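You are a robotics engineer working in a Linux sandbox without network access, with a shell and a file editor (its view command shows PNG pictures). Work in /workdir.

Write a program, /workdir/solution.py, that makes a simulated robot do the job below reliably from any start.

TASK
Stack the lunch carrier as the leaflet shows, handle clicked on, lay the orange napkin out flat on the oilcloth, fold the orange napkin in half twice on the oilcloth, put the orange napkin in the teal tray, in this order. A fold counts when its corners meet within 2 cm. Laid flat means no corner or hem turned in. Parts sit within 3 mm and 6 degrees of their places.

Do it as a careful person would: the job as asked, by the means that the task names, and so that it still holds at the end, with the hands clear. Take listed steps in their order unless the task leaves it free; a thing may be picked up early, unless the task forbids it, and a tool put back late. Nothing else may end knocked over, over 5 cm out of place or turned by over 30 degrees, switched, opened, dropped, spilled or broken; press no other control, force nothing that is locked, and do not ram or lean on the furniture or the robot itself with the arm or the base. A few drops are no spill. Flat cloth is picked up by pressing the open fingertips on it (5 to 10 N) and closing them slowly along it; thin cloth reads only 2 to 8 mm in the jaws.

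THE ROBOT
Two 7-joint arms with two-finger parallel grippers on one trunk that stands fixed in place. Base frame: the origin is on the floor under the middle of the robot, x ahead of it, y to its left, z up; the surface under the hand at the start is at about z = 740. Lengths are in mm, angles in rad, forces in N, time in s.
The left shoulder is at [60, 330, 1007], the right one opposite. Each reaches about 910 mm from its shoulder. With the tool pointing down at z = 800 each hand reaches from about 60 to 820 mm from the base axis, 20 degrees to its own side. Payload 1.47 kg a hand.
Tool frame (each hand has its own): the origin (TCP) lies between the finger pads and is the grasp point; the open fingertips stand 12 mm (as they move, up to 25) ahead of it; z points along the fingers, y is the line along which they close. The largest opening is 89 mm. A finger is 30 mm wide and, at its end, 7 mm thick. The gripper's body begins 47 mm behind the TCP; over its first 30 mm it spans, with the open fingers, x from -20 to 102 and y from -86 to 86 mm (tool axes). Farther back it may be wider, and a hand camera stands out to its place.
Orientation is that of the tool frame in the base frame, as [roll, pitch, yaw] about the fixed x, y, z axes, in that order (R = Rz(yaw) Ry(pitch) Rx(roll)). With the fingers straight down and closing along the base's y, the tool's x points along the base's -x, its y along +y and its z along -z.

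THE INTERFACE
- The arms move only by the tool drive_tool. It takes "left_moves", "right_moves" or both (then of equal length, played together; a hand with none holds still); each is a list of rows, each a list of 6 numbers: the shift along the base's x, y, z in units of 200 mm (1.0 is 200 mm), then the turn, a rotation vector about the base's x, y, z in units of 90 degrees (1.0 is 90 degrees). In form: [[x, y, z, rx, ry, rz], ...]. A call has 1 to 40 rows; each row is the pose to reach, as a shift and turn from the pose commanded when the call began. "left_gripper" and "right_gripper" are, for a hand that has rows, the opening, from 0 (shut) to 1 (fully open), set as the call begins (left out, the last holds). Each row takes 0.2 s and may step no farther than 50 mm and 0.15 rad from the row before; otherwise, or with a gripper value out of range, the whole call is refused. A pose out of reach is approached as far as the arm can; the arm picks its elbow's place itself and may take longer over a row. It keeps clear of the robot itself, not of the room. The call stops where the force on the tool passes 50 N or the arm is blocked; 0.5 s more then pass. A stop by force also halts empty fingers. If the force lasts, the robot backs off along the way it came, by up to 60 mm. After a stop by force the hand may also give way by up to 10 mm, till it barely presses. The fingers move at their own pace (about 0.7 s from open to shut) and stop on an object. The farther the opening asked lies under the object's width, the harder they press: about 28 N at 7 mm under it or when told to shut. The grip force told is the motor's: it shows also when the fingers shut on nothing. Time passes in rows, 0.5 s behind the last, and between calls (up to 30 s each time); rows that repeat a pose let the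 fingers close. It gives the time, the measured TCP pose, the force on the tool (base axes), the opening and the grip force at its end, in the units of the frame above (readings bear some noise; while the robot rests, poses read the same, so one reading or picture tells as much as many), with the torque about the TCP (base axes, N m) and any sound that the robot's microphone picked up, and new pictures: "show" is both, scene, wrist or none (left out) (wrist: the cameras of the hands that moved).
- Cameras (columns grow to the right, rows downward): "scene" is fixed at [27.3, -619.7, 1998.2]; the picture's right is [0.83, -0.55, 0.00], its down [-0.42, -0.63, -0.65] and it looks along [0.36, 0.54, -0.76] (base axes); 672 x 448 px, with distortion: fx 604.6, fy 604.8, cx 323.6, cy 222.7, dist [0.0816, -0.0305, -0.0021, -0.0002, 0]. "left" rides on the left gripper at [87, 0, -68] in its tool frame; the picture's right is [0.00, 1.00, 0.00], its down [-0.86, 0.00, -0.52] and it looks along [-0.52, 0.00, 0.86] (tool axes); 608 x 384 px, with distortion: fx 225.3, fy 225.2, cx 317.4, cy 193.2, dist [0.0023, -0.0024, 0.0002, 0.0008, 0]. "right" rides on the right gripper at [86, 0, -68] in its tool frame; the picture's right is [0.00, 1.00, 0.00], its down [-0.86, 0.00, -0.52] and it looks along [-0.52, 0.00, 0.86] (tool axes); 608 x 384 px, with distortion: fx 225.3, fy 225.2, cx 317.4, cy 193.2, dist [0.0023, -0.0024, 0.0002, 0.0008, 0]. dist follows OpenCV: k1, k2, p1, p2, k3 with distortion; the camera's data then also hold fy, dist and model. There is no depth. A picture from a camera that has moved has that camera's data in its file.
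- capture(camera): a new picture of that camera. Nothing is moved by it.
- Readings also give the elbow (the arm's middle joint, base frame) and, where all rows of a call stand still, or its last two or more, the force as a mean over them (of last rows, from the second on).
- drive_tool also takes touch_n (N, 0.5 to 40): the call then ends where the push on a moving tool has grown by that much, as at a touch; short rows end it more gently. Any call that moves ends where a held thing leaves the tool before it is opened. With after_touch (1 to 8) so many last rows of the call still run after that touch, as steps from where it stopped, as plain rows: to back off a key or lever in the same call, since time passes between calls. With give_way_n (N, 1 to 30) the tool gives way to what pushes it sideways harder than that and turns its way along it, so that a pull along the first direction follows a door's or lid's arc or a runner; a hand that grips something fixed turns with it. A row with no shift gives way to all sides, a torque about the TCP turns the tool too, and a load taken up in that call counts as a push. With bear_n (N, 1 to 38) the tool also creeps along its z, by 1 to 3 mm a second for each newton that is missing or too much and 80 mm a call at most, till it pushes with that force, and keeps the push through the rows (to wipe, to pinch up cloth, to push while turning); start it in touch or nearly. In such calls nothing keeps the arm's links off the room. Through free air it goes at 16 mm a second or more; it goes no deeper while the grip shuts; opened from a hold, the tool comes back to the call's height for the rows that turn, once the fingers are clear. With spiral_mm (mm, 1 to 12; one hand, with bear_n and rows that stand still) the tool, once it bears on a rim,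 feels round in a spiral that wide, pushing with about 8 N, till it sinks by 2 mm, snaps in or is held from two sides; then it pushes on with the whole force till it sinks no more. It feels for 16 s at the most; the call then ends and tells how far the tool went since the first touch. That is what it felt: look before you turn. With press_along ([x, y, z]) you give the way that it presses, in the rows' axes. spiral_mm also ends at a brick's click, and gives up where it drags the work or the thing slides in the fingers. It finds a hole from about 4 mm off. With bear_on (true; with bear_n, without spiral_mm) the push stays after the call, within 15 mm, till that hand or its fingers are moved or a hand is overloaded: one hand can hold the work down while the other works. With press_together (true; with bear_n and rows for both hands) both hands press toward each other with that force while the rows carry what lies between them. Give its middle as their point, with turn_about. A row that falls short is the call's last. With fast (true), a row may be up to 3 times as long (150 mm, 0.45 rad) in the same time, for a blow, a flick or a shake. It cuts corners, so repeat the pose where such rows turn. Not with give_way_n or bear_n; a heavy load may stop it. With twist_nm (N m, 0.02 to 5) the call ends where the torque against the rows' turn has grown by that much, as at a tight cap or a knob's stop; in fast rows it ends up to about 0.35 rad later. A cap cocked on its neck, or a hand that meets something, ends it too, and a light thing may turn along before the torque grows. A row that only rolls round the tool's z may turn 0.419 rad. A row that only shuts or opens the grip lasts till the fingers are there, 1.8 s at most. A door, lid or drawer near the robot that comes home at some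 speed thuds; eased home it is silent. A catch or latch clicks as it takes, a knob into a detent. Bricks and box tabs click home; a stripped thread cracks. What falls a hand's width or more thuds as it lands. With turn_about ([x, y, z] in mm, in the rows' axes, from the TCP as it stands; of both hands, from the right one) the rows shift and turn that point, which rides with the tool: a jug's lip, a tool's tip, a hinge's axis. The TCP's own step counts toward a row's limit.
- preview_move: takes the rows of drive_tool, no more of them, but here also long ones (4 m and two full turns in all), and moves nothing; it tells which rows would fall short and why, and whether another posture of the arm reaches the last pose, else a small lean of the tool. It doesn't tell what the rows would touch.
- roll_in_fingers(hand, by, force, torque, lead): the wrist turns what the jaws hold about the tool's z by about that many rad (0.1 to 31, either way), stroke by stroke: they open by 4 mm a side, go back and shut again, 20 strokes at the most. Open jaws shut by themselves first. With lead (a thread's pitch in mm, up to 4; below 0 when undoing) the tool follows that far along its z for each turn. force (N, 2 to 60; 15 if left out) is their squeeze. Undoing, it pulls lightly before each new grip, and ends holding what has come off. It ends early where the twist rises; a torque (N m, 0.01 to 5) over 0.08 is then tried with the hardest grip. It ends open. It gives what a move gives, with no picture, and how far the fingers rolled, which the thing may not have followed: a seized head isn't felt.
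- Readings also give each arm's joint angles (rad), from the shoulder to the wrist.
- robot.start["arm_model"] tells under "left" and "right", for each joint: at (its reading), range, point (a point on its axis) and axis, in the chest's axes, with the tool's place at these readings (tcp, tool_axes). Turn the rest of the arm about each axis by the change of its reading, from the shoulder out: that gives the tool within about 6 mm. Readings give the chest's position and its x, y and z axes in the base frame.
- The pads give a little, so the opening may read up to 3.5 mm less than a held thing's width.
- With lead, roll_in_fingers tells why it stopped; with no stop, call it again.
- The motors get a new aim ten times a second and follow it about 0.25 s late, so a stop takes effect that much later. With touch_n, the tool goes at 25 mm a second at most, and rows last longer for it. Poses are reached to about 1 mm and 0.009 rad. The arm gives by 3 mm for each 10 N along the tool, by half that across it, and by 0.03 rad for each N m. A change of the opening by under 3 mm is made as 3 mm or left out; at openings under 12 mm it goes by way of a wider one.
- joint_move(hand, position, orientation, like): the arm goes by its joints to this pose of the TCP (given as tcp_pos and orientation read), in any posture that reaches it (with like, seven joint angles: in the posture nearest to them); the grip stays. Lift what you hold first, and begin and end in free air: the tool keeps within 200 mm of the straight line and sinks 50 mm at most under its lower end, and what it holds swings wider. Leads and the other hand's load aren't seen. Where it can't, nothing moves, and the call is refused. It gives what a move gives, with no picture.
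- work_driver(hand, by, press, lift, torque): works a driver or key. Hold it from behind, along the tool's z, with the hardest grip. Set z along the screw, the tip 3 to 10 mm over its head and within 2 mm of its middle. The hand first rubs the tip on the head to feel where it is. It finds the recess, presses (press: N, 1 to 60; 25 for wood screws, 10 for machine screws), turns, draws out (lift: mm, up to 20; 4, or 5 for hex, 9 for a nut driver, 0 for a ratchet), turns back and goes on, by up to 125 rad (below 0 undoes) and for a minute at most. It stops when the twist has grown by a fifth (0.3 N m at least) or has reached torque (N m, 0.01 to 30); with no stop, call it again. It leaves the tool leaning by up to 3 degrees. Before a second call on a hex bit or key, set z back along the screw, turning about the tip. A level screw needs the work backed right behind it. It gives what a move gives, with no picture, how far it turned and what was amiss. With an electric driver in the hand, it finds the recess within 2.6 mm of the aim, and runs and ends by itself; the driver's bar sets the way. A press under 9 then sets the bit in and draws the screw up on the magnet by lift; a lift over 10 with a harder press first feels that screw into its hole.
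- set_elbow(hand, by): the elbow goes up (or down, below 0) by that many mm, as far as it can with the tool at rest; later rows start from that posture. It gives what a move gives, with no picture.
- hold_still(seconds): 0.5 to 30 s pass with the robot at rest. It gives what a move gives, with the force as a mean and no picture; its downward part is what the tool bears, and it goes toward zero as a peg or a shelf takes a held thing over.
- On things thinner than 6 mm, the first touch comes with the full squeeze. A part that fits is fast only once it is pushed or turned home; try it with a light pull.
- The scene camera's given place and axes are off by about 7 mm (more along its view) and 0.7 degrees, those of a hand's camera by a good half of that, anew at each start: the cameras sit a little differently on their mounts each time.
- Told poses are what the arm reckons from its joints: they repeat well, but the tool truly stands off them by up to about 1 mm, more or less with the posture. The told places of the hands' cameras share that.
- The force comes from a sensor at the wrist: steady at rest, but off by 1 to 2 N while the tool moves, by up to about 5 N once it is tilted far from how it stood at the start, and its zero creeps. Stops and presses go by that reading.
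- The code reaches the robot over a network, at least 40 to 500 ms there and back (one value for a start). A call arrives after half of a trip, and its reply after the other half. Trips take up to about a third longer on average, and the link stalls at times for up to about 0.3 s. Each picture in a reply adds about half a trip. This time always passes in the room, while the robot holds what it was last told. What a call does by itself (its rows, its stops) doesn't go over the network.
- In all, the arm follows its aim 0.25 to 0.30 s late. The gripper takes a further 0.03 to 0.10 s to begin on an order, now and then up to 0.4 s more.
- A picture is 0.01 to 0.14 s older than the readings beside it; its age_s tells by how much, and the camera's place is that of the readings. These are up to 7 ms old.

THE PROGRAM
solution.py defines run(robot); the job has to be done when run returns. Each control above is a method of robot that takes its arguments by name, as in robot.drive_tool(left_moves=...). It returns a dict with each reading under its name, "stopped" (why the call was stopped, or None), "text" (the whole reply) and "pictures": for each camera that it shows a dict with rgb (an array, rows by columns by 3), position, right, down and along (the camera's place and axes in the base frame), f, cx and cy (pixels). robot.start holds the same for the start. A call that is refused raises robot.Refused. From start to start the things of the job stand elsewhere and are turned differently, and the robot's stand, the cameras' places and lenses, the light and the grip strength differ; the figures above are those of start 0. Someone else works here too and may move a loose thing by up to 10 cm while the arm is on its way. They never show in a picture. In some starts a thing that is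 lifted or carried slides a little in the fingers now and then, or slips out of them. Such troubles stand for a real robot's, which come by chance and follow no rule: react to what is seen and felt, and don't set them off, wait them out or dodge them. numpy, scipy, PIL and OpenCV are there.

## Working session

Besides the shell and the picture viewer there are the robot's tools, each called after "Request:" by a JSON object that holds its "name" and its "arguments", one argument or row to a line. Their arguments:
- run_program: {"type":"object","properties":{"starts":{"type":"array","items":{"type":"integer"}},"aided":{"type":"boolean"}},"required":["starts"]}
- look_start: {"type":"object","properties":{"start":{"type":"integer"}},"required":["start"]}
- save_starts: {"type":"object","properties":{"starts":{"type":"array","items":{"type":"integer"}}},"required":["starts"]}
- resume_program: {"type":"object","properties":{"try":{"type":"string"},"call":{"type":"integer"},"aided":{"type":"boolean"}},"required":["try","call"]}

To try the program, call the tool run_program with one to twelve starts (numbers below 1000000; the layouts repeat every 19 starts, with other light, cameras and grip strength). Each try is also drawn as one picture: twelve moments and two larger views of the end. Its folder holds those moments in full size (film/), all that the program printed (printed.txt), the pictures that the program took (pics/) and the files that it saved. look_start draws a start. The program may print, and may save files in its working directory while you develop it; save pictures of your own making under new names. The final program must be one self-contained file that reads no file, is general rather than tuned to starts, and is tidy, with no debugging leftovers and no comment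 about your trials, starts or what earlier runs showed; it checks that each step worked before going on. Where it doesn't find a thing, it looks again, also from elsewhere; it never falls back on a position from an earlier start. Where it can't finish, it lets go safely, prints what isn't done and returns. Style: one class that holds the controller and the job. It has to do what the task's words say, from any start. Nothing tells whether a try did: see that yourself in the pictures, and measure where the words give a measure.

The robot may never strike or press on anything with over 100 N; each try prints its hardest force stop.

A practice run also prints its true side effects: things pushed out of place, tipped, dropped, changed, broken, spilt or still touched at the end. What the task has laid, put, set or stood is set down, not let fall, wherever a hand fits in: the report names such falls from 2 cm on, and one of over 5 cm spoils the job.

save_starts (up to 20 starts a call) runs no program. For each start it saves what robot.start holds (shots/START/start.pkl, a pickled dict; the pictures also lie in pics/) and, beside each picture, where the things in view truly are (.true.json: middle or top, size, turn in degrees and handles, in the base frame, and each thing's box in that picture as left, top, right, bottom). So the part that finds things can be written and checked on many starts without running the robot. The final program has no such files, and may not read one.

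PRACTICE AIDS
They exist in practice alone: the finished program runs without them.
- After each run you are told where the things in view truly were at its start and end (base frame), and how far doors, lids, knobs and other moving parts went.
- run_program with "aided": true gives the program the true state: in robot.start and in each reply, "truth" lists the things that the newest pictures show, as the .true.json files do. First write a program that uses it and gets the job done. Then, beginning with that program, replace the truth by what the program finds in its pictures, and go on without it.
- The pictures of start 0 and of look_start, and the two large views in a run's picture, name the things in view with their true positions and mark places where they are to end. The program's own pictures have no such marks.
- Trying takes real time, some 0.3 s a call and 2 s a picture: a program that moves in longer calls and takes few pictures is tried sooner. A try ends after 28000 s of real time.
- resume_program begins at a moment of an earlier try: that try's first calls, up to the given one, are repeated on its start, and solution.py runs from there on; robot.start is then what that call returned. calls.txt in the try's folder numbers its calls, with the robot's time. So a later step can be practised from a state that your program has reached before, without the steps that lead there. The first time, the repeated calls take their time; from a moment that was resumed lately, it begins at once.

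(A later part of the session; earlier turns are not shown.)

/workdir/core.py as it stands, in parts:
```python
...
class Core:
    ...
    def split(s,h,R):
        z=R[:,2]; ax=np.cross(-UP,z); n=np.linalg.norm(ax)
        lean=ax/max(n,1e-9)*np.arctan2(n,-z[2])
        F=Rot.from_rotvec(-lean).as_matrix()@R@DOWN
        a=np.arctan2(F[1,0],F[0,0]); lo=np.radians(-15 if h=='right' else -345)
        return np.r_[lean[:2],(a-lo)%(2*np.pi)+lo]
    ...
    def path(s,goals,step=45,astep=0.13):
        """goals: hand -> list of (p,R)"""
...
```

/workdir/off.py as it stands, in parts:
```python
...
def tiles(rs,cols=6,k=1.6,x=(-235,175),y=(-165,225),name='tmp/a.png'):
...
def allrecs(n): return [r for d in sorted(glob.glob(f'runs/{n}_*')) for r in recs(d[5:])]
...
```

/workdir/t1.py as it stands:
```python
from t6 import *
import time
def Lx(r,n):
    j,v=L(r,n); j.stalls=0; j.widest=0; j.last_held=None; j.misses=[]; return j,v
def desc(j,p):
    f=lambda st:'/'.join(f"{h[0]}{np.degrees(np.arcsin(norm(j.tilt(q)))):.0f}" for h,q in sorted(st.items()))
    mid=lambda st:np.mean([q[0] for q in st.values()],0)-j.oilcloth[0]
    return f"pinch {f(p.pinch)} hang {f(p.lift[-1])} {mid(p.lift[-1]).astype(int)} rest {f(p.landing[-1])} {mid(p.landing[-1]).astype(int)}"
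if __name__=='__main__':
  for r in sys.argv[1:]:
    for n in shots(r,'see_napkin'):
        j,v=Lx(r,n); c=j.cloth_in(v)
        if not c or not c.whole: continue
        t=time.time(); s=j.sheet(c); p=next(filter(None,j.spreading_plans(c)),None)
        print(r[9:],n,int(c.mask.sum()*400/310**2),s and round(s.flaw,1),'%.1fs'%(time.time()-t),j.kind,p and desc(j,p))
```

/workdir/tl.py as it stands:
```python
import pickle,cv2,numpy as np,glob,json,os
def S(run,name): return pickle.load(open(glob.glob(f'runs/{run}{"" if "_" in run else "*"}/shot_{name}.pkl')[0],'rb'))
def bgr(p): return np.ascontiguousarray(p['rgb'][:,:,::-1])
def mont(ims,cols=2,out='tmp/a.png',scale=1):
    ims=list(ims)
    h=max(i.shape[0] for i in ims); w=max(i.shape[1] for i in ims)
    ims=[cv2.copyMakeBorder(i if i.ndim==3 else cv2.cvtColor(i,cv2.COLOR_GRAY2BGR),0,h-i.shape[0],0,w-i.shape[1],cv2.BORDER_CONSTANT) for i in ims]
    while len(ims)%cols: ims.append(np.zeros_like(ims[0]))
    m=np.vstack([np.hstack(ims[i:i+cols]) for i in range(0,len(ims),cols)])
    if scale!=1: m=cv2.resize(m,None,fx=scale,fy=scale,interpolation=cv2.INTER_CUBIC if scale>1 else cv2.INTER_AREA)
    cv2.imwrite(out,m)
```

View /workdir/tmp/a.png

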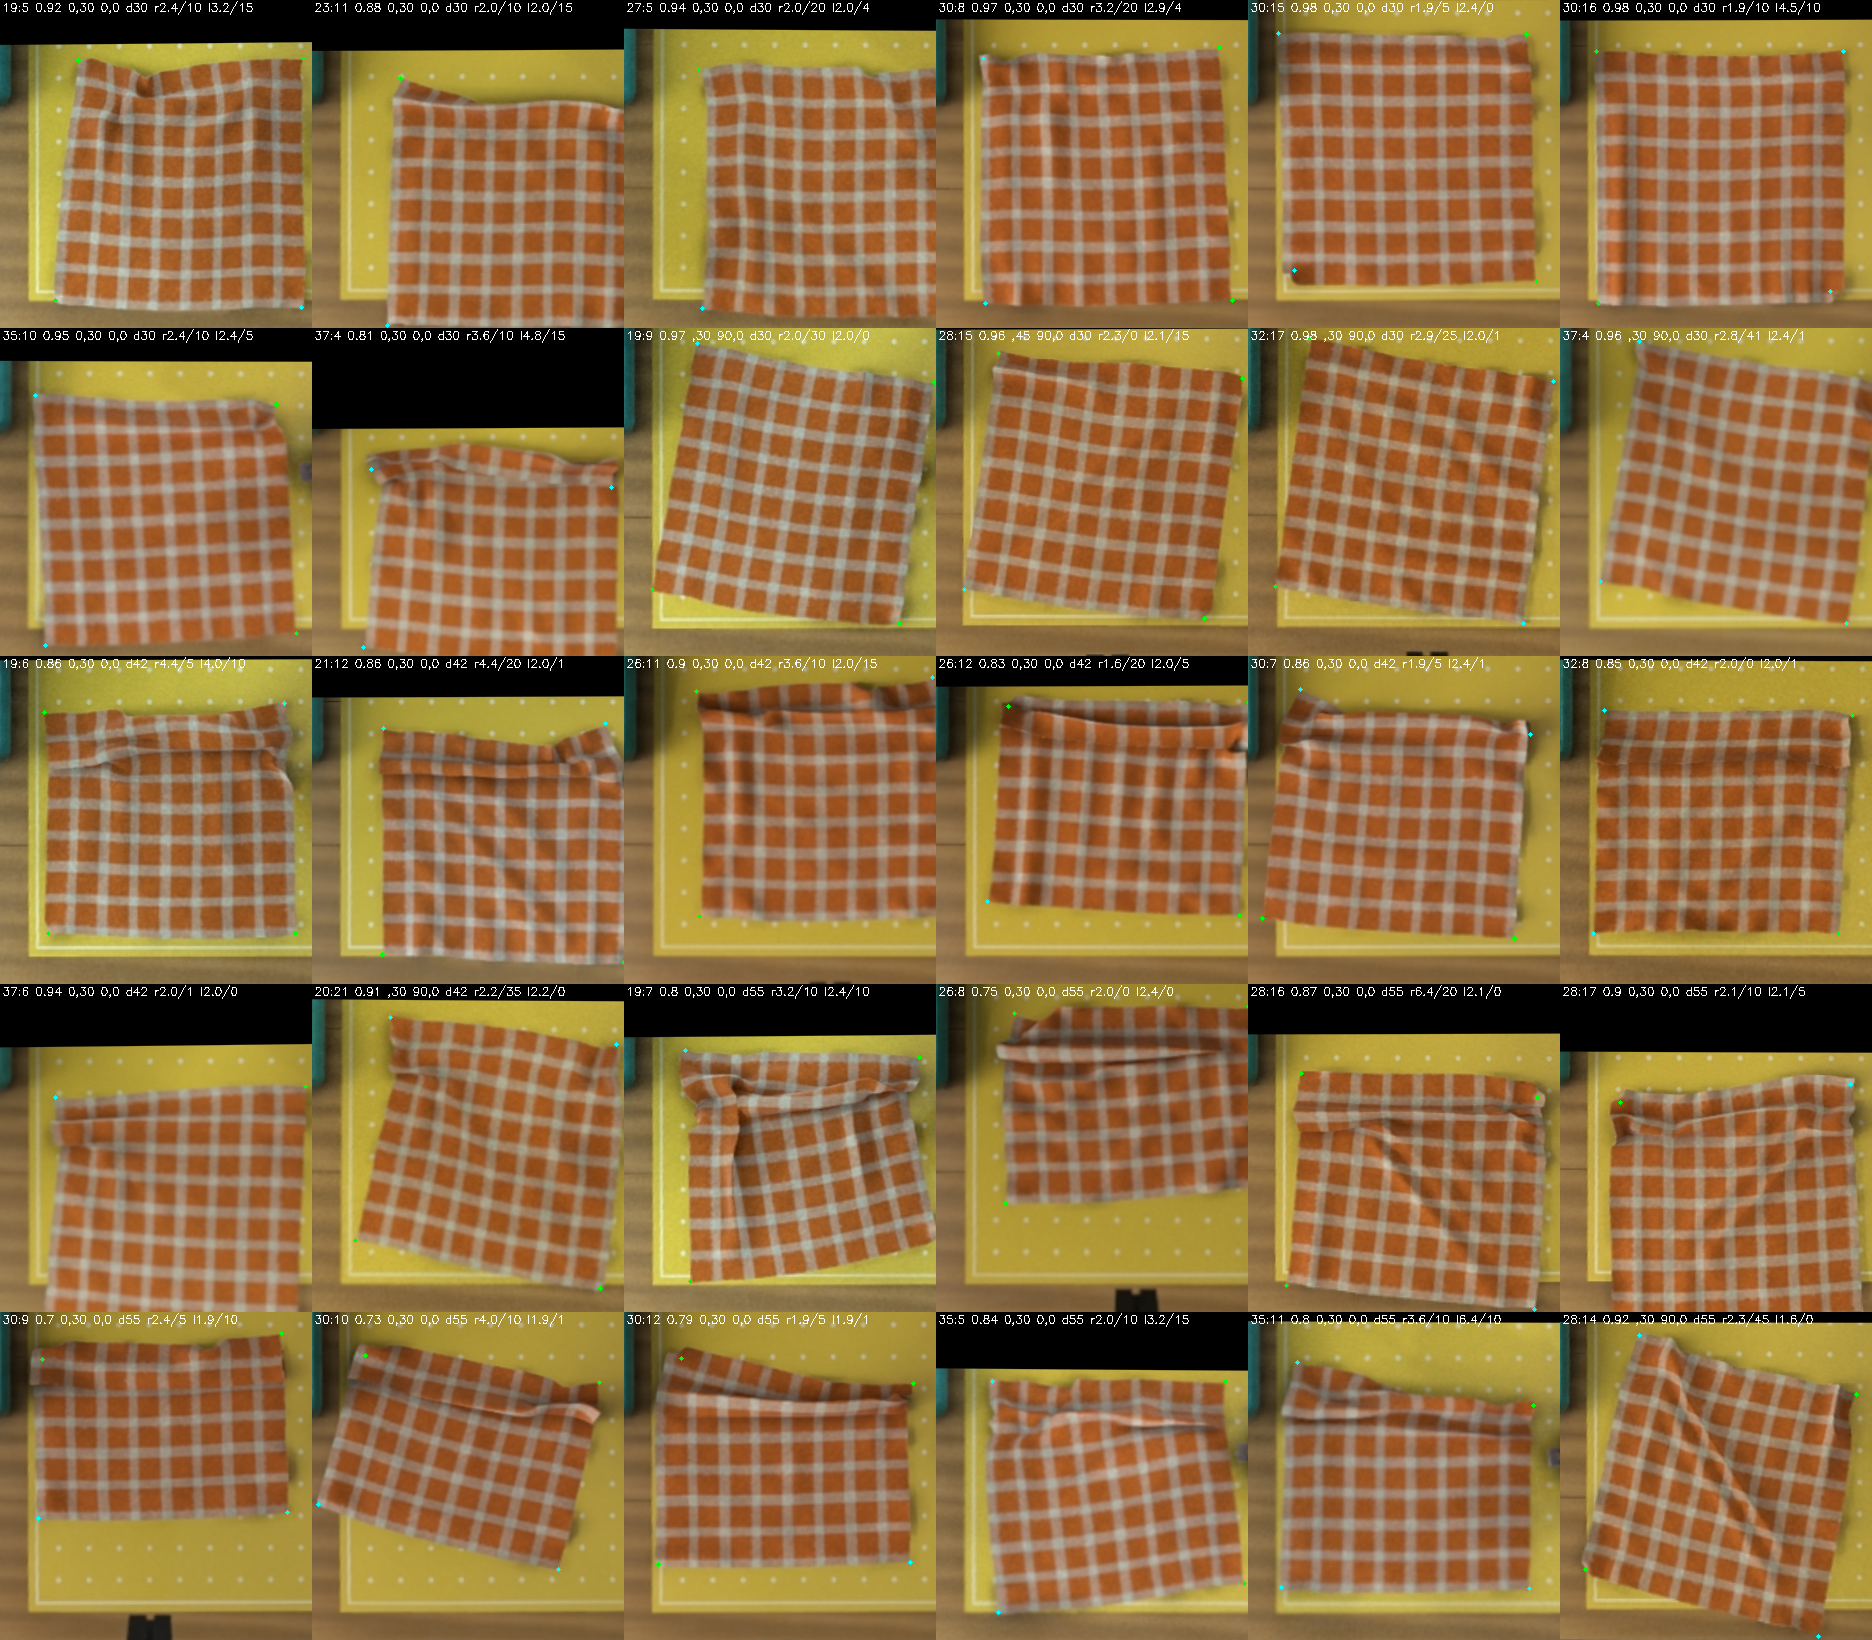

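```bash
cd /workdir; cat > tmp/q.py <<'E'
from off import *
rs=[r for r in allrecs('041') if ' c2 ' in r['kind'] and '!' not in r['note'] and r['kind'].startswith('hem-1') and int(r['kind'].split()[1].split('/')[0])>260]
rs=[r for r in rs if os.path.exists(f"runs/{r['run']}/shot_{r['shot']:03d}.pkl")]
rs.sort(key=lambda r:('F' in r['kind'],r['kind'][-3:],r['kind'][-8:]))
for r in rs: r['note']=('F' if 'F' in r['kind'] else '')+r['note']
print(len(rs))
tiles(rs[:30],cols=6,k=1.5)
E
python tmp/q.py
```

```text
25
```

View /workdir/tmp/a.png

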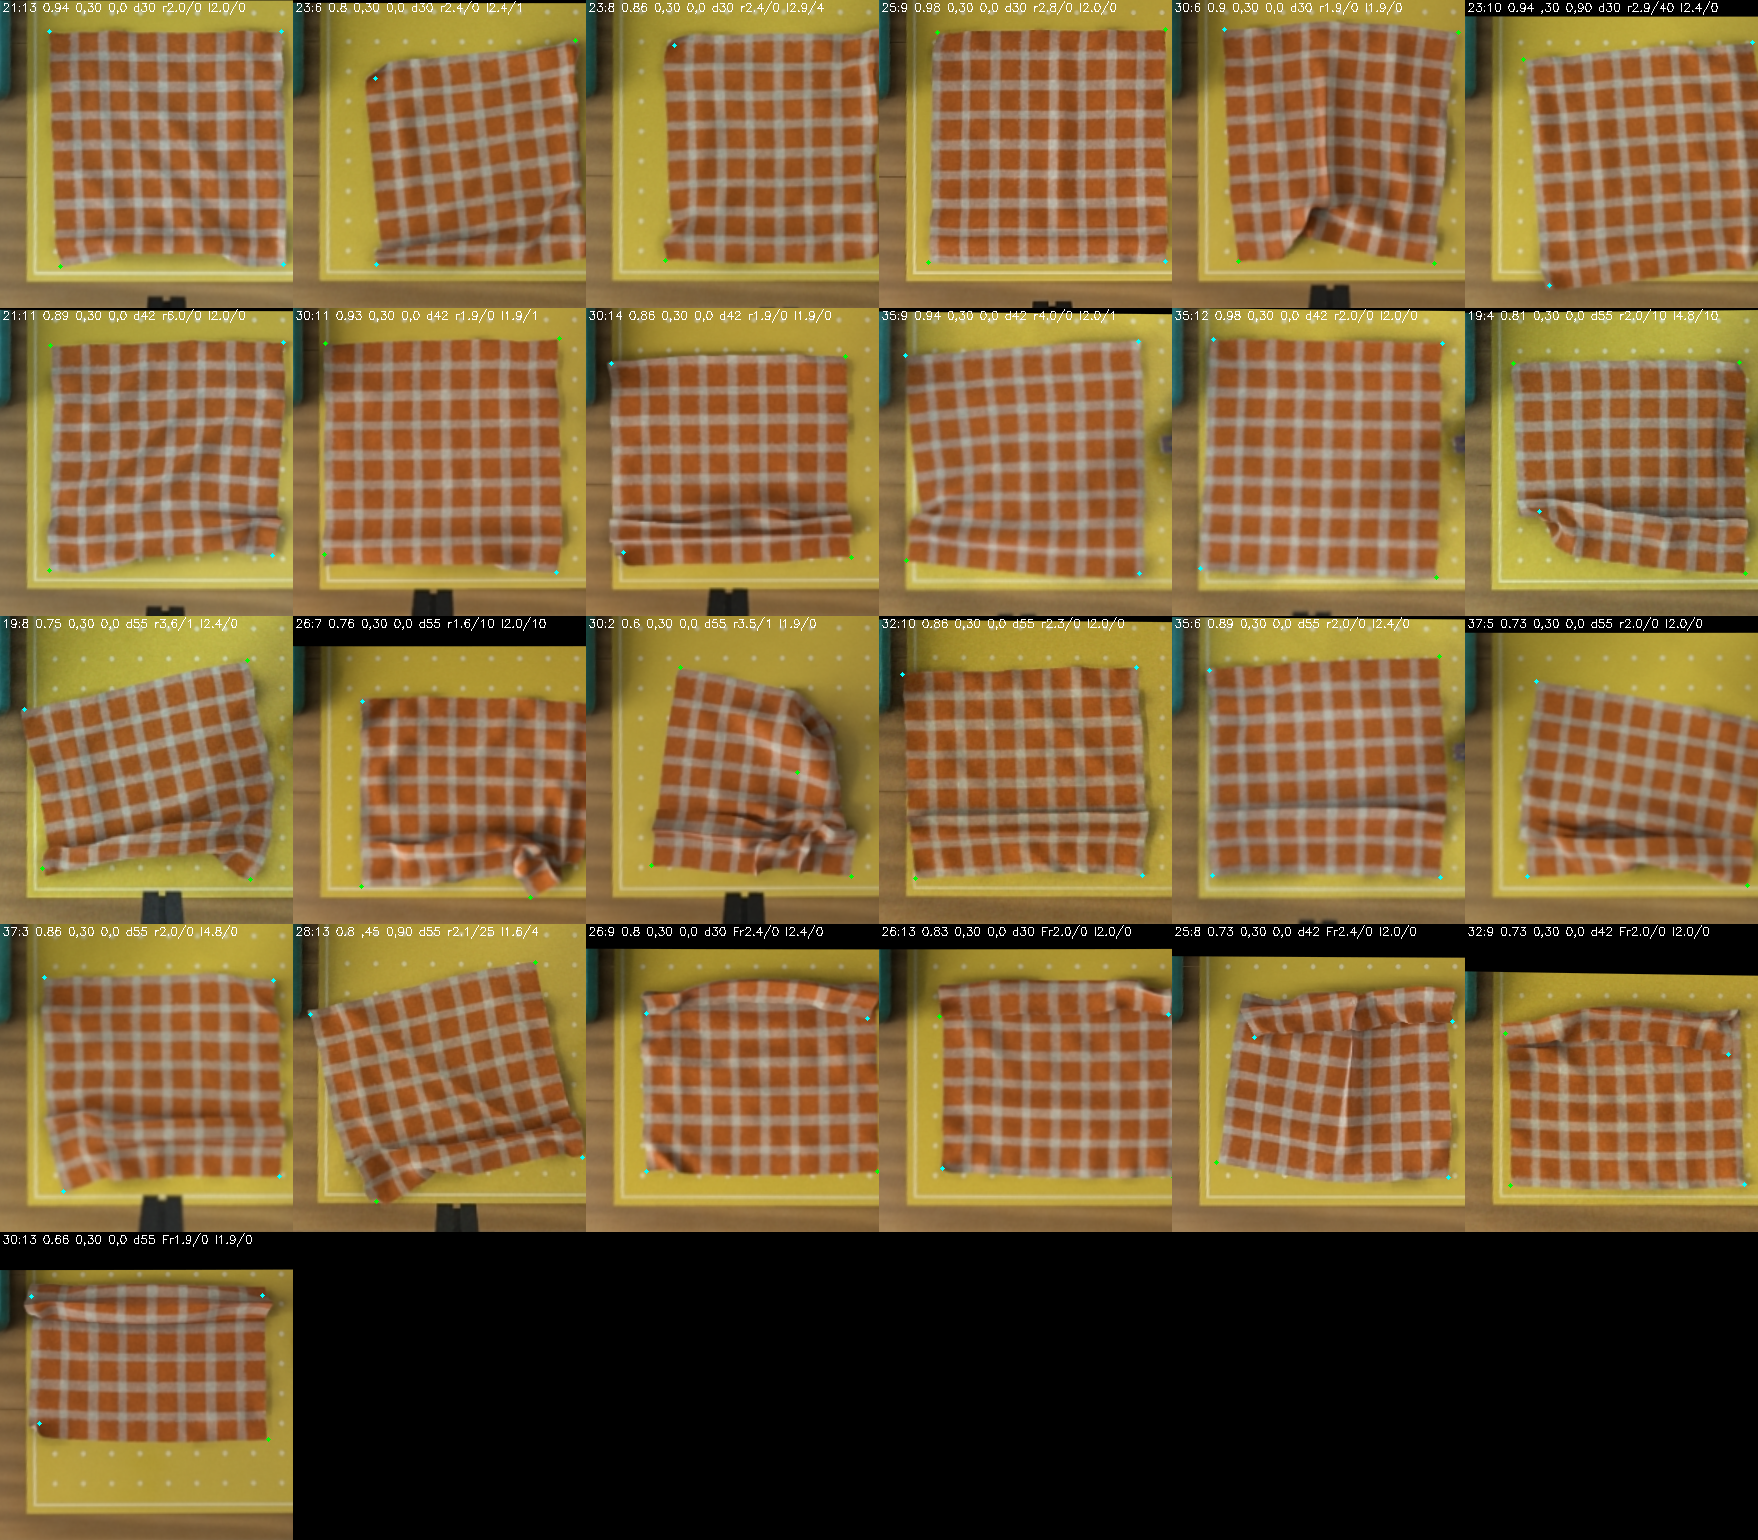

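```bash
cd /workdir; ls runs | tail -5; J=1 ./lg 042_start6 1 30 | cut -c1-260; cat lg; grep -h -B4 "can't reach" runs/041_start21/log.txt | cut -c1-330 | head -30
```

```text
041_start30
041_start32
041_start35
041_start37
042_start6
#!/bin/bash
# lg run from to
grep -v "text: \(left\|right\) joints allow a turn about the tool's z of: \[[-0-9., ]*\]\( | right joints.*\]\)\?$" runs/$1/log.txt | awk -v a=${2:-0} -v b=${3:-99999} '{t=substr($1,2)+0} t>=a&&t<=b' | sed -e 's/  */ /g' -e 's/\[ /[/g' $( [ -z "$J" ] && echo '-e s/.j.\[[^]]*\]$//' ) | cut -c1-${W:-200}
[757] release/follow_steps l 2 [ 639.2  197.6 1005. ] F [ 0.2 -0.6 -0.3] gap 44.0   j [ 0.9  0.9 -1.3  1.2  0.8  1.7 -0.2]
[757] release/follow_steps r 2 [ 403.2   43.3 1009. ] F [ 0.3  0.6 -0.1] gap 44.0   j [-0.1  0.1  1.   1.9 -0.2  1.1  1. ]
[759] release/follow_steps l 5 [ 639.2  197.6 1005. ] F [ 0.1 -0.5 -0.2] gap 44.0   j [ 0.9  0.9 -1.3  1.2  0.8  1.7 -0.2]
[759] release/follow_steps r 5 [ 403.1   43.3 1009. ] F [0.3 0.1 0.1] gap 44.0   j [-0.1  0.1  1.   1.9 -0.2  1.1  1. ]
[759] TROUBLE the right arm can't reach its goal: it found no way there; nothing moved
[759] REC 14 | hem+1-110 311/1.0 c2 30,30 0,0 d30 |  !the right arm can't reach its goal: it found no way there; n | open 0.94 top 759 sides [298, 314, 310, 311] | shot 36
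--
[774] release/follow_steps l 2 [ 636.2  209.3 1005.2] F [ 0.2 -0.7 -0.1] gap 44.0   j [ 0.9  0.8 -1.3  1.2  0.8  1.7 -0.2]
[774] release/follow_steps r 2 [ 402.2   52.7 1010.8] F [ 0.4  0.4 -0.6] gap 44.0   j [-0.1  0.1  1.   1.9 -0.2  1.1  1. ]
[775] release/follow_steps l 5 [ 636.2  209.3 1005.2] F [ 0.2 -0.8  0. ] gap 44.0   j [ 0.9  0.8 -1.3  1.2  0.8  1.7 -0.2]
[775] release/follow_steps r 5 [ 402.2   52.7 1010.8] F [ 0.2  0.5 -0.6] gap 44.0   j [-0.1  0.1  1.   1.9 -0.2  1.1  1. ]
[775] TROUBLE the right arm can't reach its goal: it found no way there; nothing moved
[775] REC 15 | hem+1-78 308/1.0 c2 30,30 0,0 d42 |  !the right arm can't reach its goal: it found no way there; n | open 0.94 top 759 sides [298, 314, 310, 311] | shot 37
--
[789] release/follow_steps l 2 [ 638.6  222.6 1005. ] F [ 0.3 -0.6 -0.1] gap 44.0   j [ 0.9  0.8 -1.2  1.2  0.7  1.7 -0.2]
[789] release/follow_steps r 2 [ 402.1   62.4 1010.1] F [ 0.3  0.7 -0.3] gap 44.0   j [-0.1  0.2  1.1  1.8 -0.3  1.2  1. ]
[791] release/follow_steps l 5 [ 638.6  222.6 1005.1] F [ 0.6 -0.7 -0.1] gap 44.0   j [ 0.9  0.8 -1.2  1.2  0.7  1.7 -0.2]
[791] release/follow_steps r 5 [ 402.1   62.4 1010.1] F [ 0.3  0.5 -0.3] gap 44.0   j [-0.1  0.2  1.1  1.8 -0.3  1.2  1. ]
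[791] TROUBLE the right arm can't reach its goal: it found no way there; nothing moved
[791] REC 16 | hem+1-62 311/1.0 c2 30,30 0,0 d55 |  !the right arm can't reach its goal: it found no way there; n | open 0.94 top 759 sides [298, 314, 310, 311] | shot 38
--
[807] release/follow_steps l 2 [ 635.8  222.4 1005.5] F [ 0.4 -0.7  0. ] gap 44.0   j [ 0.9  0.8 -1.2  1.3  0.7  1.6 -0.2]
[807] release/follow_steps r 2 [ 401.7   70.1 1010.8] F [ 0.2  0.6 -0.1] gap 44.0   j [-0.1  0.2  1.1  1.8 -0.3  1.2  1.1]
[809] release/follow_steps l 5 [ 635.8  222.5 1005.4] F [ 0.4 -0.6  0.2] gap 44.0   j [ 0.9  0.8 -1.2  1.3  0.7  1.6 -0.2]
[809] release/follow_steps r 5 [ 401.7   70.1 1010.8] F [ 0.1  0.6 -0.4] gap 44.0   j [-0.1  0.2  1.1  1.8 -0.3  1.2  1.1]
[809] TROUBLE the right arm can't reach its goal: it found no way there; nothing moved
[809] REC 17 | hem+1-62 308/1.0 c2 30,30 0,0 d55 |  !the right arm can't reach its goal: it found no way there; n | open 0.94 top 759 sides [298, 314, 310, 311] | shot 39
--
[824] release/follow_steps l 2 [ 635.7  209.  1005.2] F [ 0.3 -0.5 -0.1] gap 44.0   j [ 0.9  0.7 -1.1  1.2  0.6  1.6 -0.1]
[824] release/follow_steps r 2 [ 402.8   76.  1010.7] F [0.1 0.6 0. ] gap 44.0   j [-0.1  0.3  1.2  1.8 -0.4  1.2  1.1]
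```

```bash
cd /workdir; cat fk.py | head -60; python - <<'E'
import pickle,glob
s=pickle.load(open(glob.glob('shots/*/start.pkl')[0],'rb'))
import pprint; pprint.pprint(s['arm_model'],width=200)
print([k for k in s])
E
sed -n 1,60p src/50_carrier.py
```

```text
from off import *
import re
st=pickle.load(open('shots/0/start.pkl','rb')); M=st['arm_model']
def fk(h,a):
    js=[dict(point=p,axis=a,at=t) for p,a,t in zip(M[h]['point'],M[h]['axis'],M[h]['at'])]; T=(np.zeros(3),np.eye(3)); pts=[]; ax=[]
    for q,x in zip(js,a):
        p=vec(*q['point']); pts.append(apply(T,p)); ax.append(T[1]@vec(*q['axis'])); R=turn(vec(*q['axis']),np.degrees(x-q['at'])); T=chain(T,(p-R@p,R))
    return np.array(pts+[apply(T,vec(*M[h]['tcp']))])+(0,0,1007), np.array(ax)
def joints(run):
    cur={}
    for l in open(f'runs/{run}/log.txt'):
        m=re.match(r'\[(\d+)\] (\S+) ([lr]) .* j \[(.*)\]',l)
        if m:
            cur[LEFT if m[3]=='l' else RIGHT]=[float(x) for x in m[4].split()]
            yield int(m[1]),m[2],m[3],dict(cur),l
{'left': {'at': [-0.6915, -0.32603, 0.18884, 2.13576, 0.06248, 1.32697, 2.61782],
          'axis': [[0.0, 0.0, -1.0], [-0.6377, 0.7703, 0.0], [0.2467, 0.2042, -0.9473], [-0.4895, 0.87, 0.0601], [-0.8385, -0.4884, 0.2415], [-0.5034, 0.864, -0.0004], [-0.0002, 0.0004, 1.0]],
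          'point': [[60.0, 330.0, 0.0], [60.0, 330.0, 0.0], [-12.3, 270.2, 277.6], [31.6, 293.7, 294.1], [337.4, 466.3, 286.4], [337.4, 466.3, 286.4], [403.1, 504.5, 189.4]],
          'range': [[-3.05433, 3.05433], [-2.02458, 2.05949], [-3.05433, 3.05433], [-0.05236, 3.15905], [-3.05433, 3.05433], [-1.65806, 3.10669], [-3.05433, 3.05433]],
          'slides': [False, False, False, False, False, False, False],
          'tcp': [403.1, 504.4, 39.6],
          'tool_axes': [[-1.0, -0.0038, -0.0002], [-0.0038, 1.0, -0.0004], [0.0002, -0.0004, -1.0]]},
 'right': {'at': [-1.10968, -0.36198, 0.70092, 1.94691, 0.23108, 1.47899, 2.67891],
           'axis': [[0.0, 0.0, 1.0], [0.8956, 0.4449, 0.0], [-0.1576, 0.3172, 0.9352], [0.4161, 0.8802, -0.2284], [0.8908, -0.445, -0.0918], [0.4469, 0.8946, -0.0003], [-0.0003, -0.0002, -1.0]],
           'point': [[60.0, -330.0, 0.0], [60.0, -330.0, 0.0], [13.8, -237.1, 274.0], [60.8, -255.6, 288.2], [380.1, -395.2, 331.9], [380.1, -395.2, 331.9], [448.1, -429.2, 234.9]],
           'range': [[-3.05433, 3.05433], [-2.02458, 2.05949], [-3.05433, 3.05433], [-0.05236, 3.15905], [-3.05433, 3.05433], [-1.65806, 3.10669], [-3.05433, 3.05433]],
           'slides': [False, False, False, False, False, False, False],
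           'tcp': [448.0, -429.2, 85.1],
           'tool_axes': [[-1.0, 0.0007, 0.0003], [0.0007, 1.0, -0.0002], [-0.0003, -0.0002, -1.0]]}}
['stopped', 'text', 'time_s', 'left_tcp_pos', 'left_orientation', 'left_ft_force', 'left_wrist_torque', 'left_finger_gap', 'left_finger_force', 'left_joint angles', 'left_elbow', 'right_tcp_pos', 'right_orientation', 'right_ft_force', 'right_wrist_torque', 'right_finger_gap', 'right_finger_force', 'right_joint angles', 'right_elbow', 'chest position', 'chest axes', 'pictures', 'arm_model']
    # ---------------------------------------------------------------- picking and placing

    def posts(self, without=None):
        """What stands on the table, as rows of x, y, radius and top of upright cylinders."""
        rows = []
        for name, pose in self.parts.items():
            if name == CARRIER:
                top = POT_HEIGHT + TIER * (self.tiers() - 1)
                own = [(0, 0, POT_RADIUS, top + 8 * (LID in self.stack)), (0, SOCKET_OFFSET, 10, SOCKET_HEIGHT)]
                own += [(x, 0, *size) for x in (ROD_OFFSET, -ROD_OFFSET) for size in ((3, ROD_HEIGHT), (15, top - 8))]
                own += [(x, 0, 12, HANDLE_FOOT + 30) for x in range(-68, 69, 17)] * (HANDLE in self.stack)
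                own += [(0, SOCKET_OFFSET, 24, 160)] * (SPOON in self.stack)
            elif name in (RED, YELLOW):
                own = [(x, 0, 14, 46) for x in (ROD_OFFSET, -ROD_OFFSET)]
                own += [(0, 0, POT_RADIUS, POT_HEIGHT)] * (name != without)
            else:
                continue
            rows += [(*apply(pose, (x, y, 0))[:2], radius, TABLE + top) for x, y, radius, top in own]
        return np.array(rows)

    @staticmethod
    def room(points, posts):
        """Least distance between points and the posts."""
        points = points[:, None]
        return np.maximum(norm(points[..., :2] - posts[:, :2]) - posts[:, 2], points[..., 2] - posts[:, 3]).min()

    def clearance(self, pose, gap, posts):
        """Least distance between the gripper at a pose and the posts."""
        return self.room(apply(pose, self.hand_model(gap)[1]), posts)

    def ease(self, hand, pose):
        """How comfortably an arm takes a pose; below zero it can't."""
        return min(self.spare_reach(hand, pose) / 2, (self.spare_twist(hand, pose) - 10) / 2)

    def clear_for(self, hand):
        """Park the other hand if it is over the work."""
        other = OTHER[hand]
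        if self.pose(other)[0][1] * np.sign(SHOULDER[other][1]) < 450:
            self.park(other)

    def take(self, name, choose, gap, widths):
        """Pick a part up with the grasp that choose offers; returns the hand that holds it."""
        self.search(name)
        for _ in range(5):
            hand, planned = choose(None)
            self.clear_for(hand)
            above = self.within_reach(hand, shifted(planned, 110 * UP))
            self.travel(hand, above, gap=gap)
            view = self.look(hand)
            if not (self.track(name, view, 0.75) or self.spot(name, view)):
                self.search(name, hand)
                continue
            for neighbour in set(self.parts) & {CARRIER, RED, YELLOW} - {name}:
                self.notice(neighbour, view)
            grasp = choose((hand, planned))[1]
            if norm(grasp[0] - planned[0]) < 12 and angle_between(grasp[1], planned[1]) < 10:
                break
        else:
            raise RuntimeError(f"the {name} doesn't stay put")
        self.go(hand, self.within_reach(hand, shifted(grasp, 70 * UP)), shifted(grasp, 30 * UP), step=25, rest=1)
```

```bash
cd /workdir; J=1 W=260 ./lg 042_start6 | head -30; echo; J=1 W=300 ./lg 041_start21 740 776
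```

```text
[368] look_at/travel l 3 [397.1 280.4 1100.8] F [0. 0.3 0. ] gap 0.0 j [0.3 -0.7 -0.1 2.4 -0.1 1.2 0.3]
[368] LOOK 000 left see_napkin/look_down/look_at
[371] touch_down/travel l 8 [544.4 282.8 1008.2] F [-0.1 0.2 -0.5] gap 39.9 j [0.2 0.4 -0.2 1.3 0.1 1.8 0. ]
[375] touch_down/travel r 19 [441.7 211.5 1008.9] F [0.9 0. 0.2] gap 39.3 j [0.5 0.7 0.9 1.3 -0.9 1.4 1.4]
[375] text: right hand out of reach, approached as far as the arm can: row 16 (row 16: the arm would meet the other arm; short by 28.0 mm and 0.017 rad)
[376] follow/follow_steps l 2 [543.9 283.5 1008.4] F [0. 0. -0.2] gap 44.1 j [0.2 0.4 -0.2 1.3 0.1 1.8 0. ]
[376] follow/follow_steps r 2 [441.9 211.1 1008.9] F [0.6 -0.5 0.3] gap 43.3 j [0.5 0.7 0.9 1.3 -0.9 1.4 1.4]
[378] follow/follow_steps l 5 [543.8 283.4 1008.4] F [-0.1 0. -0.4] gap 44.1 j [0.2 0.4 -0.2 1.3 0.1 1.8 0. ]
[378] follow/follow_steps r 5 [441.9 211.1 1008.9] F [0.6 -0.7 0.1] gap 43.3 j [0.5 0.7 0.9 1.3 -0.9 1.4 1.4]
[378] TROUBLE the right arm can't reach its goal: it found no way there; nothing moved
[378] FOLD f2 !the right arm can't reach its goal: it found no way there; n d [4,11,308,311,316,319] top 756 open 0.5 [[-111,176,1],[-118,168,4],[-121,-142,1],[-118,-139,1]]
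[382] park/travel r 18 [419.4 -480.3 1025.8] F [0. -0.2 0.6] gap 43.3 j [-0.5 -0.3 0.1 2.2 0. 1.3 -0.4]
[384] look_at/travel l 8 [402.7 283.5 1100. ] F [0. 0.3 0.1] gap 0.0 j [0.3 -0.7 -0.1 2.3 -0.2 1.2 0.3]
[384] LOOK 001 left see_napkin/look_down/look_at
[389] touch_down/travel l 17 [565.9 282.3 1004.1] F [0. 0.1 -0.1] gap 39.9 j [0.1 0.1 -0. 1.8 -0. 1.2 1.6]
[391] follow/follow_steps l 9 [565.3 282.4 786.3] F [0. 0.2 0. ] gap 39.9 j [0.1 0.4 -0. 2.1 0. 0.7 1.6]
[393] lay/touch_down l 4 [565.5 282.4 765.5] F [0. 0.3 1. ] gap 39.9 {'touch_n': 3} STOP the force on the tool changed by as much as was asked; the j [0.1 0.4 -0. 2.1 0. 0.6 1.6]
[394] rub/press l 2 [566. 282.3 765.2] F [-1.2 0.6 5.7] gap 40.3 {'bear_n': 6, 'press_along': [0, 0, -1]} j [0.1 0.4 -0. 2.1 0. 0.6 1.6]
[395] rub/press l 2 [560.5 282.4 765.5] F [0.3 0.2 4.3] gap 26.9 {'bear_n': 6, 'press_along': [0, 0, -1]} j [0.1 0.4 -0. 2.1 0. 0.6 1.6]
[396] rub/press l 2 [554.8 282.5 766.5] F [1.5 -0.1 5.7] gap 11.1 {'bear_n': 6, 'press_along': [0, 0, -1]} j [0.1 0.4 -0. 2.1 0. 0.6 1.6]
[398] rub/press l 2 [547.9 282.7 766.1] F [1.6 0.1 5.2] gap 2.1 {'bear_n': 6, 'press_along': [0, 0, -1]} j [0.1 0.4 -0. 2.2 0. 0.6 1.6]
[403] follow/follow_steps l 22 [544.4 585.9 950.5] F [0.1 0.4 -0.1] gap 2.1 j [-0.2 0.3 -0.3 1.8 -0. 1.1 1.1]
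[406] follow/follow_steps l 13 [726. 581.2 794.8] F [0.2 0.2 -0.2] gap 2.1 j [-0.1 1. -0.3 1. -0. 1. 1.3]
[408] follow/follow_steps l 6 [746.7 581.7 776.3] F [-0.1 -0.1 0. ] gap 2.1 j [-0.2 1.2 -0.3 0.8 -0. 1.1 1.3]
[410] follow/follow_steps l 2 [746.6 581.7 776.3] F [-0.1 0.2 -0.1] gap 43.7 j [-0.2 1.2 -0.3 0.8 -0. 1.1 1.3]
[412] follow/follow_steps l 10 [709. 568.2 1005.4] F [-0.1 0.2 0.3] gap 43.7 j [-0.1 0.9 -0.3 0.7 -0. 1.5 1.2]
[412] FOLD tray l2.1/0 d [12,13,96,107,109,120] top 780 open 0.31 [[42,366,40],[44,354,35],[48,251,5],[53,262,6]]
[417] look_at/travel l 18 [601.8 588.4 1049.8] F [0. 0.2 0. ] gap 0.0 j [-0.5 0.2 -0. 1.6 0.2 1. -0.6]
[417] LOOK 002 left run/look_down/look_at

[741] park/travel r 18 [420.2 -480.2 1024.2] F [0.4 0.6 0.1] gap 44.9 j [-1.7 -0.7 1. 2.1 0.6 1.4 -0.9]
[745] look_at/travel l 17 [462. 317.9 1099.7] F [0.2 -0.3 0. ] gap 0.0 j [1.9 0.9 -2.3 2.2 0.8 1.4 -0.6]
[745] LOOK 034 left see_napkin/look_down/look_at
[747] look_at/travel l 3 [425.2 321. 1109.5] F [0.4 -0.5 0. ] gap 0.0 j [2. 1. -2.5 2.2 0.7 1.5 -0.6]
[747] LOOK 035 left see_napkin/look_down/look_at
[747] SHEET 11.903645515441895 True shot 35
[751] touch_down/travel l 8 [639.2 197.5 1004.8] F [0.2 -0.6 0. ] gap 40.0 j [0.9 0.9 -1.3 1.2 0.8 1.7 -0.2]
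[756] touch_down/travel r 17 [403.4 44.1 1008.7] F [0.2 0.2 0. ] gap 40.0 j [-0.1 0.1 1. 1.9 -0.2 1.1 1. ]
[756] text: right hand out of reach, approached as far as the arm can: row 12 (row 12: the arm would meet the other arm; short by 15.0 mm and 0.0 rad)
[757] release/follow_steps l 2 [639.2 197.6 1005. ] F [0.2 -0.6 -0.3] gap 44.0 j [0.9 0.9 -1.3 1.2 0.8 1.7 -0.2]
[757] release/follow_steps r 2 [403.2 43.3 1009. ] F [0.3 0.6 -0.1] gap 44.0 j [-0.1 0.1 1. 1.9 -0.2 1.1 1. ]
[759] release/follow_steps l 5 [639.2 197.6 1005. ] F [0.1 -0.5 -0.2] gap 44.0 j [0.9 0.9 -1.3 1.2 0.8 1.7 -0.2]
[759] release/follow_steps r 5 [403.1 43.3 1009. ] F [0.3 0.1 0.1] gap 44.0 j [-0.1 0.1 1. 1.9 -0.2 1.1 1. ]
[759] TROUBLE the right arm can't reach its goal: it found no way there; nothing moved
[759] REC 14 | hem+1-110 311/1.0 c2 30,30 0,0 d30 | !the right arm can't reach its goal: it found no way there; n | open 0.94 top 759 sides [298, 314, 310, 311] | shot 36
[763] park/travel r 14 [419.1 -481. 1025.3] F [0.5 0.7 -0.1] gap 44.0 j [-0.4 -0.3 0. 2.2 0. 1.3 -0.4]
[765] look_at/travel l 8 [425.7 321.2 1099.5] F [0.1 -0.6 0. ] gap 0.0 j [2. 1. -2.4 2.3 0.7 1.5 -0.6]
[765] LOOK 036 left see_napkin/look_down/look_at
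[765] SHEET 11.875 True shot 36
[769] touch_down/travel l 8 [636.4 209.1 1005.1] F [0.3 -0.7 -0.1] gap 40.0 j [0.9 0.8 -1.3 1.2 0.8 1.7 -0.2]
[772] touch_down/travel r 18 [402. 53.2 1010.9] F [0.4 0.5 -0.5] gap 40.0 j [-0.1 0.1 1. 1.9 -0.2 1.1 1. ]
[772] text: right hand out of reach, approached as far as the arm can: row 13 (row 13: the arm would meet the other arm; short by 23.0 mm and 0.0 rad)
[774] release/follow_steps l 2 [636.2 209.3 1005.2] F [0.2 -0.7 -0.1] gap 44.0 j [0.9 0.8 -1.3 1.2 0.8 1.7 -0.2]
[774] release/follow_steps r 2 [402.2 52.7 1010.8] F [0.4 0.4 -0.6] gap 44.0 j [-0.1 0.1 1. 1.9 -0.2 1.1 1. ]
[775] release/follow_steps l 5 [636.2 209.3 1005.2] F [0.2 -0.8 0. ] gap 44.0 j [0.9 0.8 -1.3 1.2 0.8 1.7 -0.2]
[775] release/follow_steps r 5 [402.2 52.7 1010.8] F [0.2 0.5 -0.6] gap 44.0 j [-0.1 0.1 1. 1.9 -0.2 1.1 1. ]
[775] TROUBLE the right arm can't reach its goal: it found no way there; nothing moved
[775] REC 15 | hem+1-78 308/1.0 c2 30,30 0,0 d42 | !the right arm can't reach its goal: it found no way there; n | open 0.94 top 759 sides [298, 314, 310, 311] | shot 37
```

```bash
cd /workdir; cat sub.py; cat t10.py; python t10.py 041 2>&1 | head -30; cat t8.py | head -40
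```

```text
def sub(p,a,b):
    p='/workdir/src/'+p; s=open(p).read(); assert s.count(a)==1,(p,s.count(a),a); open(p,'w').write(s.replace(a,b))
def method(p,name,new):
    """replace a whole method (with its decorator kept)"""
    import re
    p='/workdir/src/'+p; s=open(p).read(); i=s.index(f'    def {name}(')
    m=re.search(r'\n\n(    (def |@|# --)|\Z)|\n\Z',s[i:]); j=i+m.start()
    open(p,'w').write(s[:i]+new.strip('\n')+s[j:])
from off import *
import sys
for d in sorted(glob.glob(f'runs/{sys.argv[1]}_*')):
    run=d[5:]; last={}
    for n in shots(run):
        s=pickle.load(open(f'{d}/shot_{n:03d}.pkl','rb')); T=s['memory'].get('T',{})
        for name in ('lunch carrier','teal tray'):
            t=T.get(name)
            if t:
                p=np.r_[t['centre'][:2],t['yaw']]
                if name in last and norm(p-last[name])>4: print(run,n,'t=%d'%s['state']['time_s'],name,(p-last[name]).round(),s['memory'].get('kind'),s['memory'].get('note'))
                last[name]=p
041_start25 24 t=388 lunch carrier [ 4. -5. -6.] hem+1-62 175/0.2 c0 30,30 0,0 d30  r1.6/15 l2.0/10
041_start25 25 t=434 lunch carrier [ 25.   0. -32.] hem-1F-20 274/0.9 c2 30,30 0,0 d42  r2.4/0 l2.0/0
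041_start26 35 t=860 lunch carrier [ 35.  26. -44.] hem-1F-20 313/1.0 c2 30,30 0,0 d30  r2.0/0 l2.0/0
041_start30 20 t=277 lunch carrier [ 40.  12. -49.] hem+1-20 185/0.8 c2 30,30 0,0 d30  r4.5/10 l3.2/10
041_start30 36 t=819 lunch carrier [ 7. -8. -9.] hem+1-20 319/1.0 c2 30,30 0,0 d30  r1.9/5 l2.4/0
from t1 import *
def fix(j):
    for k,v in vars(J()).items(): vars(j).setdefault(k,v)
    j.parts={CARRIER:j.parts[CARRIER]}; j.stalls=0
if __name__=='__main__':
 for run,idx in (('037_start2',(0,1,4,6,9,10,11,14)),('037_start1',(2,3,6,9)),('037_start4',(3,5,7,9,13)),('037_start16',(4,5,7,13)),('037_start9',(2,5,8))):
  for i in idx:
    r=recs(run)[i]; j,v=L(run,after(r)); c=j.cloth_in(v); fix(j); j.deep=55
    t=time.time(); p=next(filter(None,j.spreading_plans(c)),None)
    print(run[9:],r['tag'],r['open'],'%.1fs'%(time.time()-t),j.kind,p and desc(j,p))
```

```bash
cd /workdir; cat runs/03[5-9]_*/log.txt runs/041_*/log.txt | grep -o "STOP.*" | sed 's/ j \[.*//' | sort | uniq -c | sort -rn; cat runs/03[5-9]_*/log.txt runs/041_*/log.txt | grep "text:" | sed -e 's/[-0-9.]\+/N/g' | cut -c1-170 | sort | uniq -c | sort -rn | head -20; grep -h -B3 -A3 "no longer\|slipped\|left the" runs/041_*/log.txt | grep -v "joints allow" | cut -c1-200 | head -40
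```

```text
    701 STOP  the force on the tool changed by as much as was asked; the 
      8 STOP  the held thing left the tool; the commanded pose is now the
      2 STOP  the force on the tool passed its limit at 55 N (the reading
      2 STOP  the arm was blocked; the commanded pose is now the measured
    286 [N]    text: stops so far: N, the hardest at N N
    122 [N]    text: stops so far: N
     49 [N]    text: right hand out of reach, approached as far as the arm can: row N (row N: the arm would meet the other arm; short by N mm and N rad)
      2 [N]    text: the left forearm leant on something, up to N N | stops so far: N
      2 [N]    text: left hand out of reach, approached as far as the arm can: row N (row N: joint N, N at its end (N is at the shoulder); short by N mm and N rad)
      1 [N]    text: right hand out of reach, approached as far as the arm can: row N (row N: joint N at its end (N is at the shoulder); short by N mm and N rad)
      1 [N]    text: left hand out of reach, approached as far as the arm can: row N (row N: the arm would meet the robot's body; short by N mm and N rad)
      1 [N]    text: left hand out of reach, approached as far as the arm can: row N (row N: joint N at its end (N is at the shoulder); short by N mm and N rad)
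[353] rub/press r 2 [544.6 240.9 768.8] F [ 0.3 -1.5  6.1] gap 13.6 {'bear_n': 6, 'press_along': [0, 0, -1]}  j [-1.9 -1.4  2.   0.8  1.1  1.2  0.1]
[355] rub/press l 2 [356.7 356.1 766.2] F [-1.7 -0.6  5.8] gap 1.2 {'bear_n': 6, 'press_along': [0, 0, -1]}  j [ 0.4 -0.1 -0.6  2.9 -0.2  0.4  1. ]
[355] rub/press r 2 [541.9 246.8 768.6] F [ 0.7 -0.8  6.1] gap 2.0 {'bear_n': 6, 'press_along': [0, 0, -1]}  j [-1.9 -1.4  2.   0.7  1.1  1.2  0.1]
[360] lay/follow_steps l 27 [ 241.   416.6 1077.9] F [-0.1 -0.5 -0.1] gap 0.0  STOP  the held thing left the tool; the commanded pose is now the j [ 0.5 -1.1 -0.5  2.4 -0.4  1.9  0.1]
[360] lay/follow_steps r 27 [ 247.1  198.6 1074. ] F [ 0.2  0.2 -0.7] gap 2.0  STOP  the held thing left the tool; the commanded pose is now the j [-1.  -0.9  1.5  1.3  0.9  1.8  1.3]
[363] lay/follow_steps l 16 [515.4 416.5 769.2] F [ 0.1 -0.5  0. ] gap 0.0   j [ 2.  -0.6 -2.2  2.2 -0.7  0.7  0.3]
[363] lay/follow_steps r 16 [521.9 200.  770.8] F [-0.5  0.   1.4] gap 2.0   j [-1.8 -1.4  1.9  0.9  1.1  1.4  1.1]
[365] release/follow_steps l 2 [515.1 416.5 769.3] F [ 0.  -0.5 -0.2] gap 44.4   j [ 2.  -0.6 -2.2  2.2 -0.7  0.7  0.3]
--
[593] rub/press l 2 [482.3 236.6 767.6] F [-1.3 -0.7  7.4] gap 25.2 {'bear_n': 6, 'press_along': [0, 0, -1]}  j [ 0.9  0.3 -0.7  2.4  0.4  0.5 -0.5]
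[594] rub/press l 2 [484.9 242.4 768. ] F [-0.3 -2.   5. ] gap 12.8 {'bear_n': 6, 'press_along': [0, 0, -1]}  j [ 0.9  0.3 -0.7  2.4  0.4  0.5 -0.6]
[595] rub/press l 2 [487.4 248.  767.3] F [-0.9 -1.9  5.8] gap 1.6 {'bear_n': 6, 'press_along': [0, 0, -1]}  j [ 0.9  0.3 -0.7  2.4  0.4  0.5 -0.6]
[598] lay/follow_steps l 30 [ 438.5  378.7 1105. ] F [ 0.  -0.4  0.2] gap 0.0  STOP  the held thing left the tool; the commanded pose is now the j [ 0.9 -0.5 -0.8  2.  -0.3  1.6 -0.3]
[602] lay/follow_steps l 16 [430.  155.3 769. ] F [ 0.  -0.5 -0.3] gap 0.0   j [ 1.2  0.3 -0.7  2.5  0.3  0.5 -0.3]
[603] release/follow_steps l 2 [430.2 155.3 769.1] F [-0.2 -0.5 -0.1] gap 44.0   j [ 1.2  0.3 -0.7  2.5  0.3  0.5 -0.3]
[606] release/follow_steps l 10 [ 429.2  155.7 1005.2] F [-0.2 -0.8 -0.1] gap 44.0   j [ 1.2 -0.3 -0.7  2.2 -0.2  1.2  0.2]
--
[331] rub/press r 2 [437.6 150.3 769.1] F [-0.3 -0.4  6. ] gap 4.1 {'bear_n': 6, 'press_along': [0, 0, -1]}  j [ 0.8  0.7  0.1  1.6 -0.1  0.8 -1.7]
[336] lay/follow_steps l 22 [ 242.6  357.  1078.3] F [-0.2 -0.2 -0.4] gap 1.7   j [-0.2 -0.8  0.   2.4  0.   1.8 -0.3]
[336] lay/follow_steps r 22 [ 239.5  170.6 1075.2] F [-0.2  0.   0. ] gap 3.5   j [ 1.   0.2  0.3  1.5 -0.1  1.5 -1.1]
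[340] draw_taut/shift l 10 [ 242.2  463.  1078.6] F [-0.2 -0.1 -0.2] gap 0.0 {'touch_n': 3} STOP  the held thing left the tool; the commanded pose is now the j [-0.2 -0.7 -0.2  2.3 -0.2  1.7 -0.6]
[342] lay/draw_taut l 1 [ 242.   453.2 1078.7] F [ 0.1 -0.1 -0.5] gap 0.0   j [-0.2 -0.7 -0.2  2.3 -0.1  1.8 -0.5]
[347] lay/follow_steps l 23 [495.  452.1 804.3] F [-0.2 -0.1 -0.5] gap 0.0   j [-0.   0.2 -0.3  2.3  0.1  0.6 -0.5]
[347] lay/follow_steps r 23 [494.8 172.  804.1] F [-0.6  0.   0.1] gap 3.5   j [ 0.7  0.9  0.2  1.3 -0.2  1.  -1.5]
```

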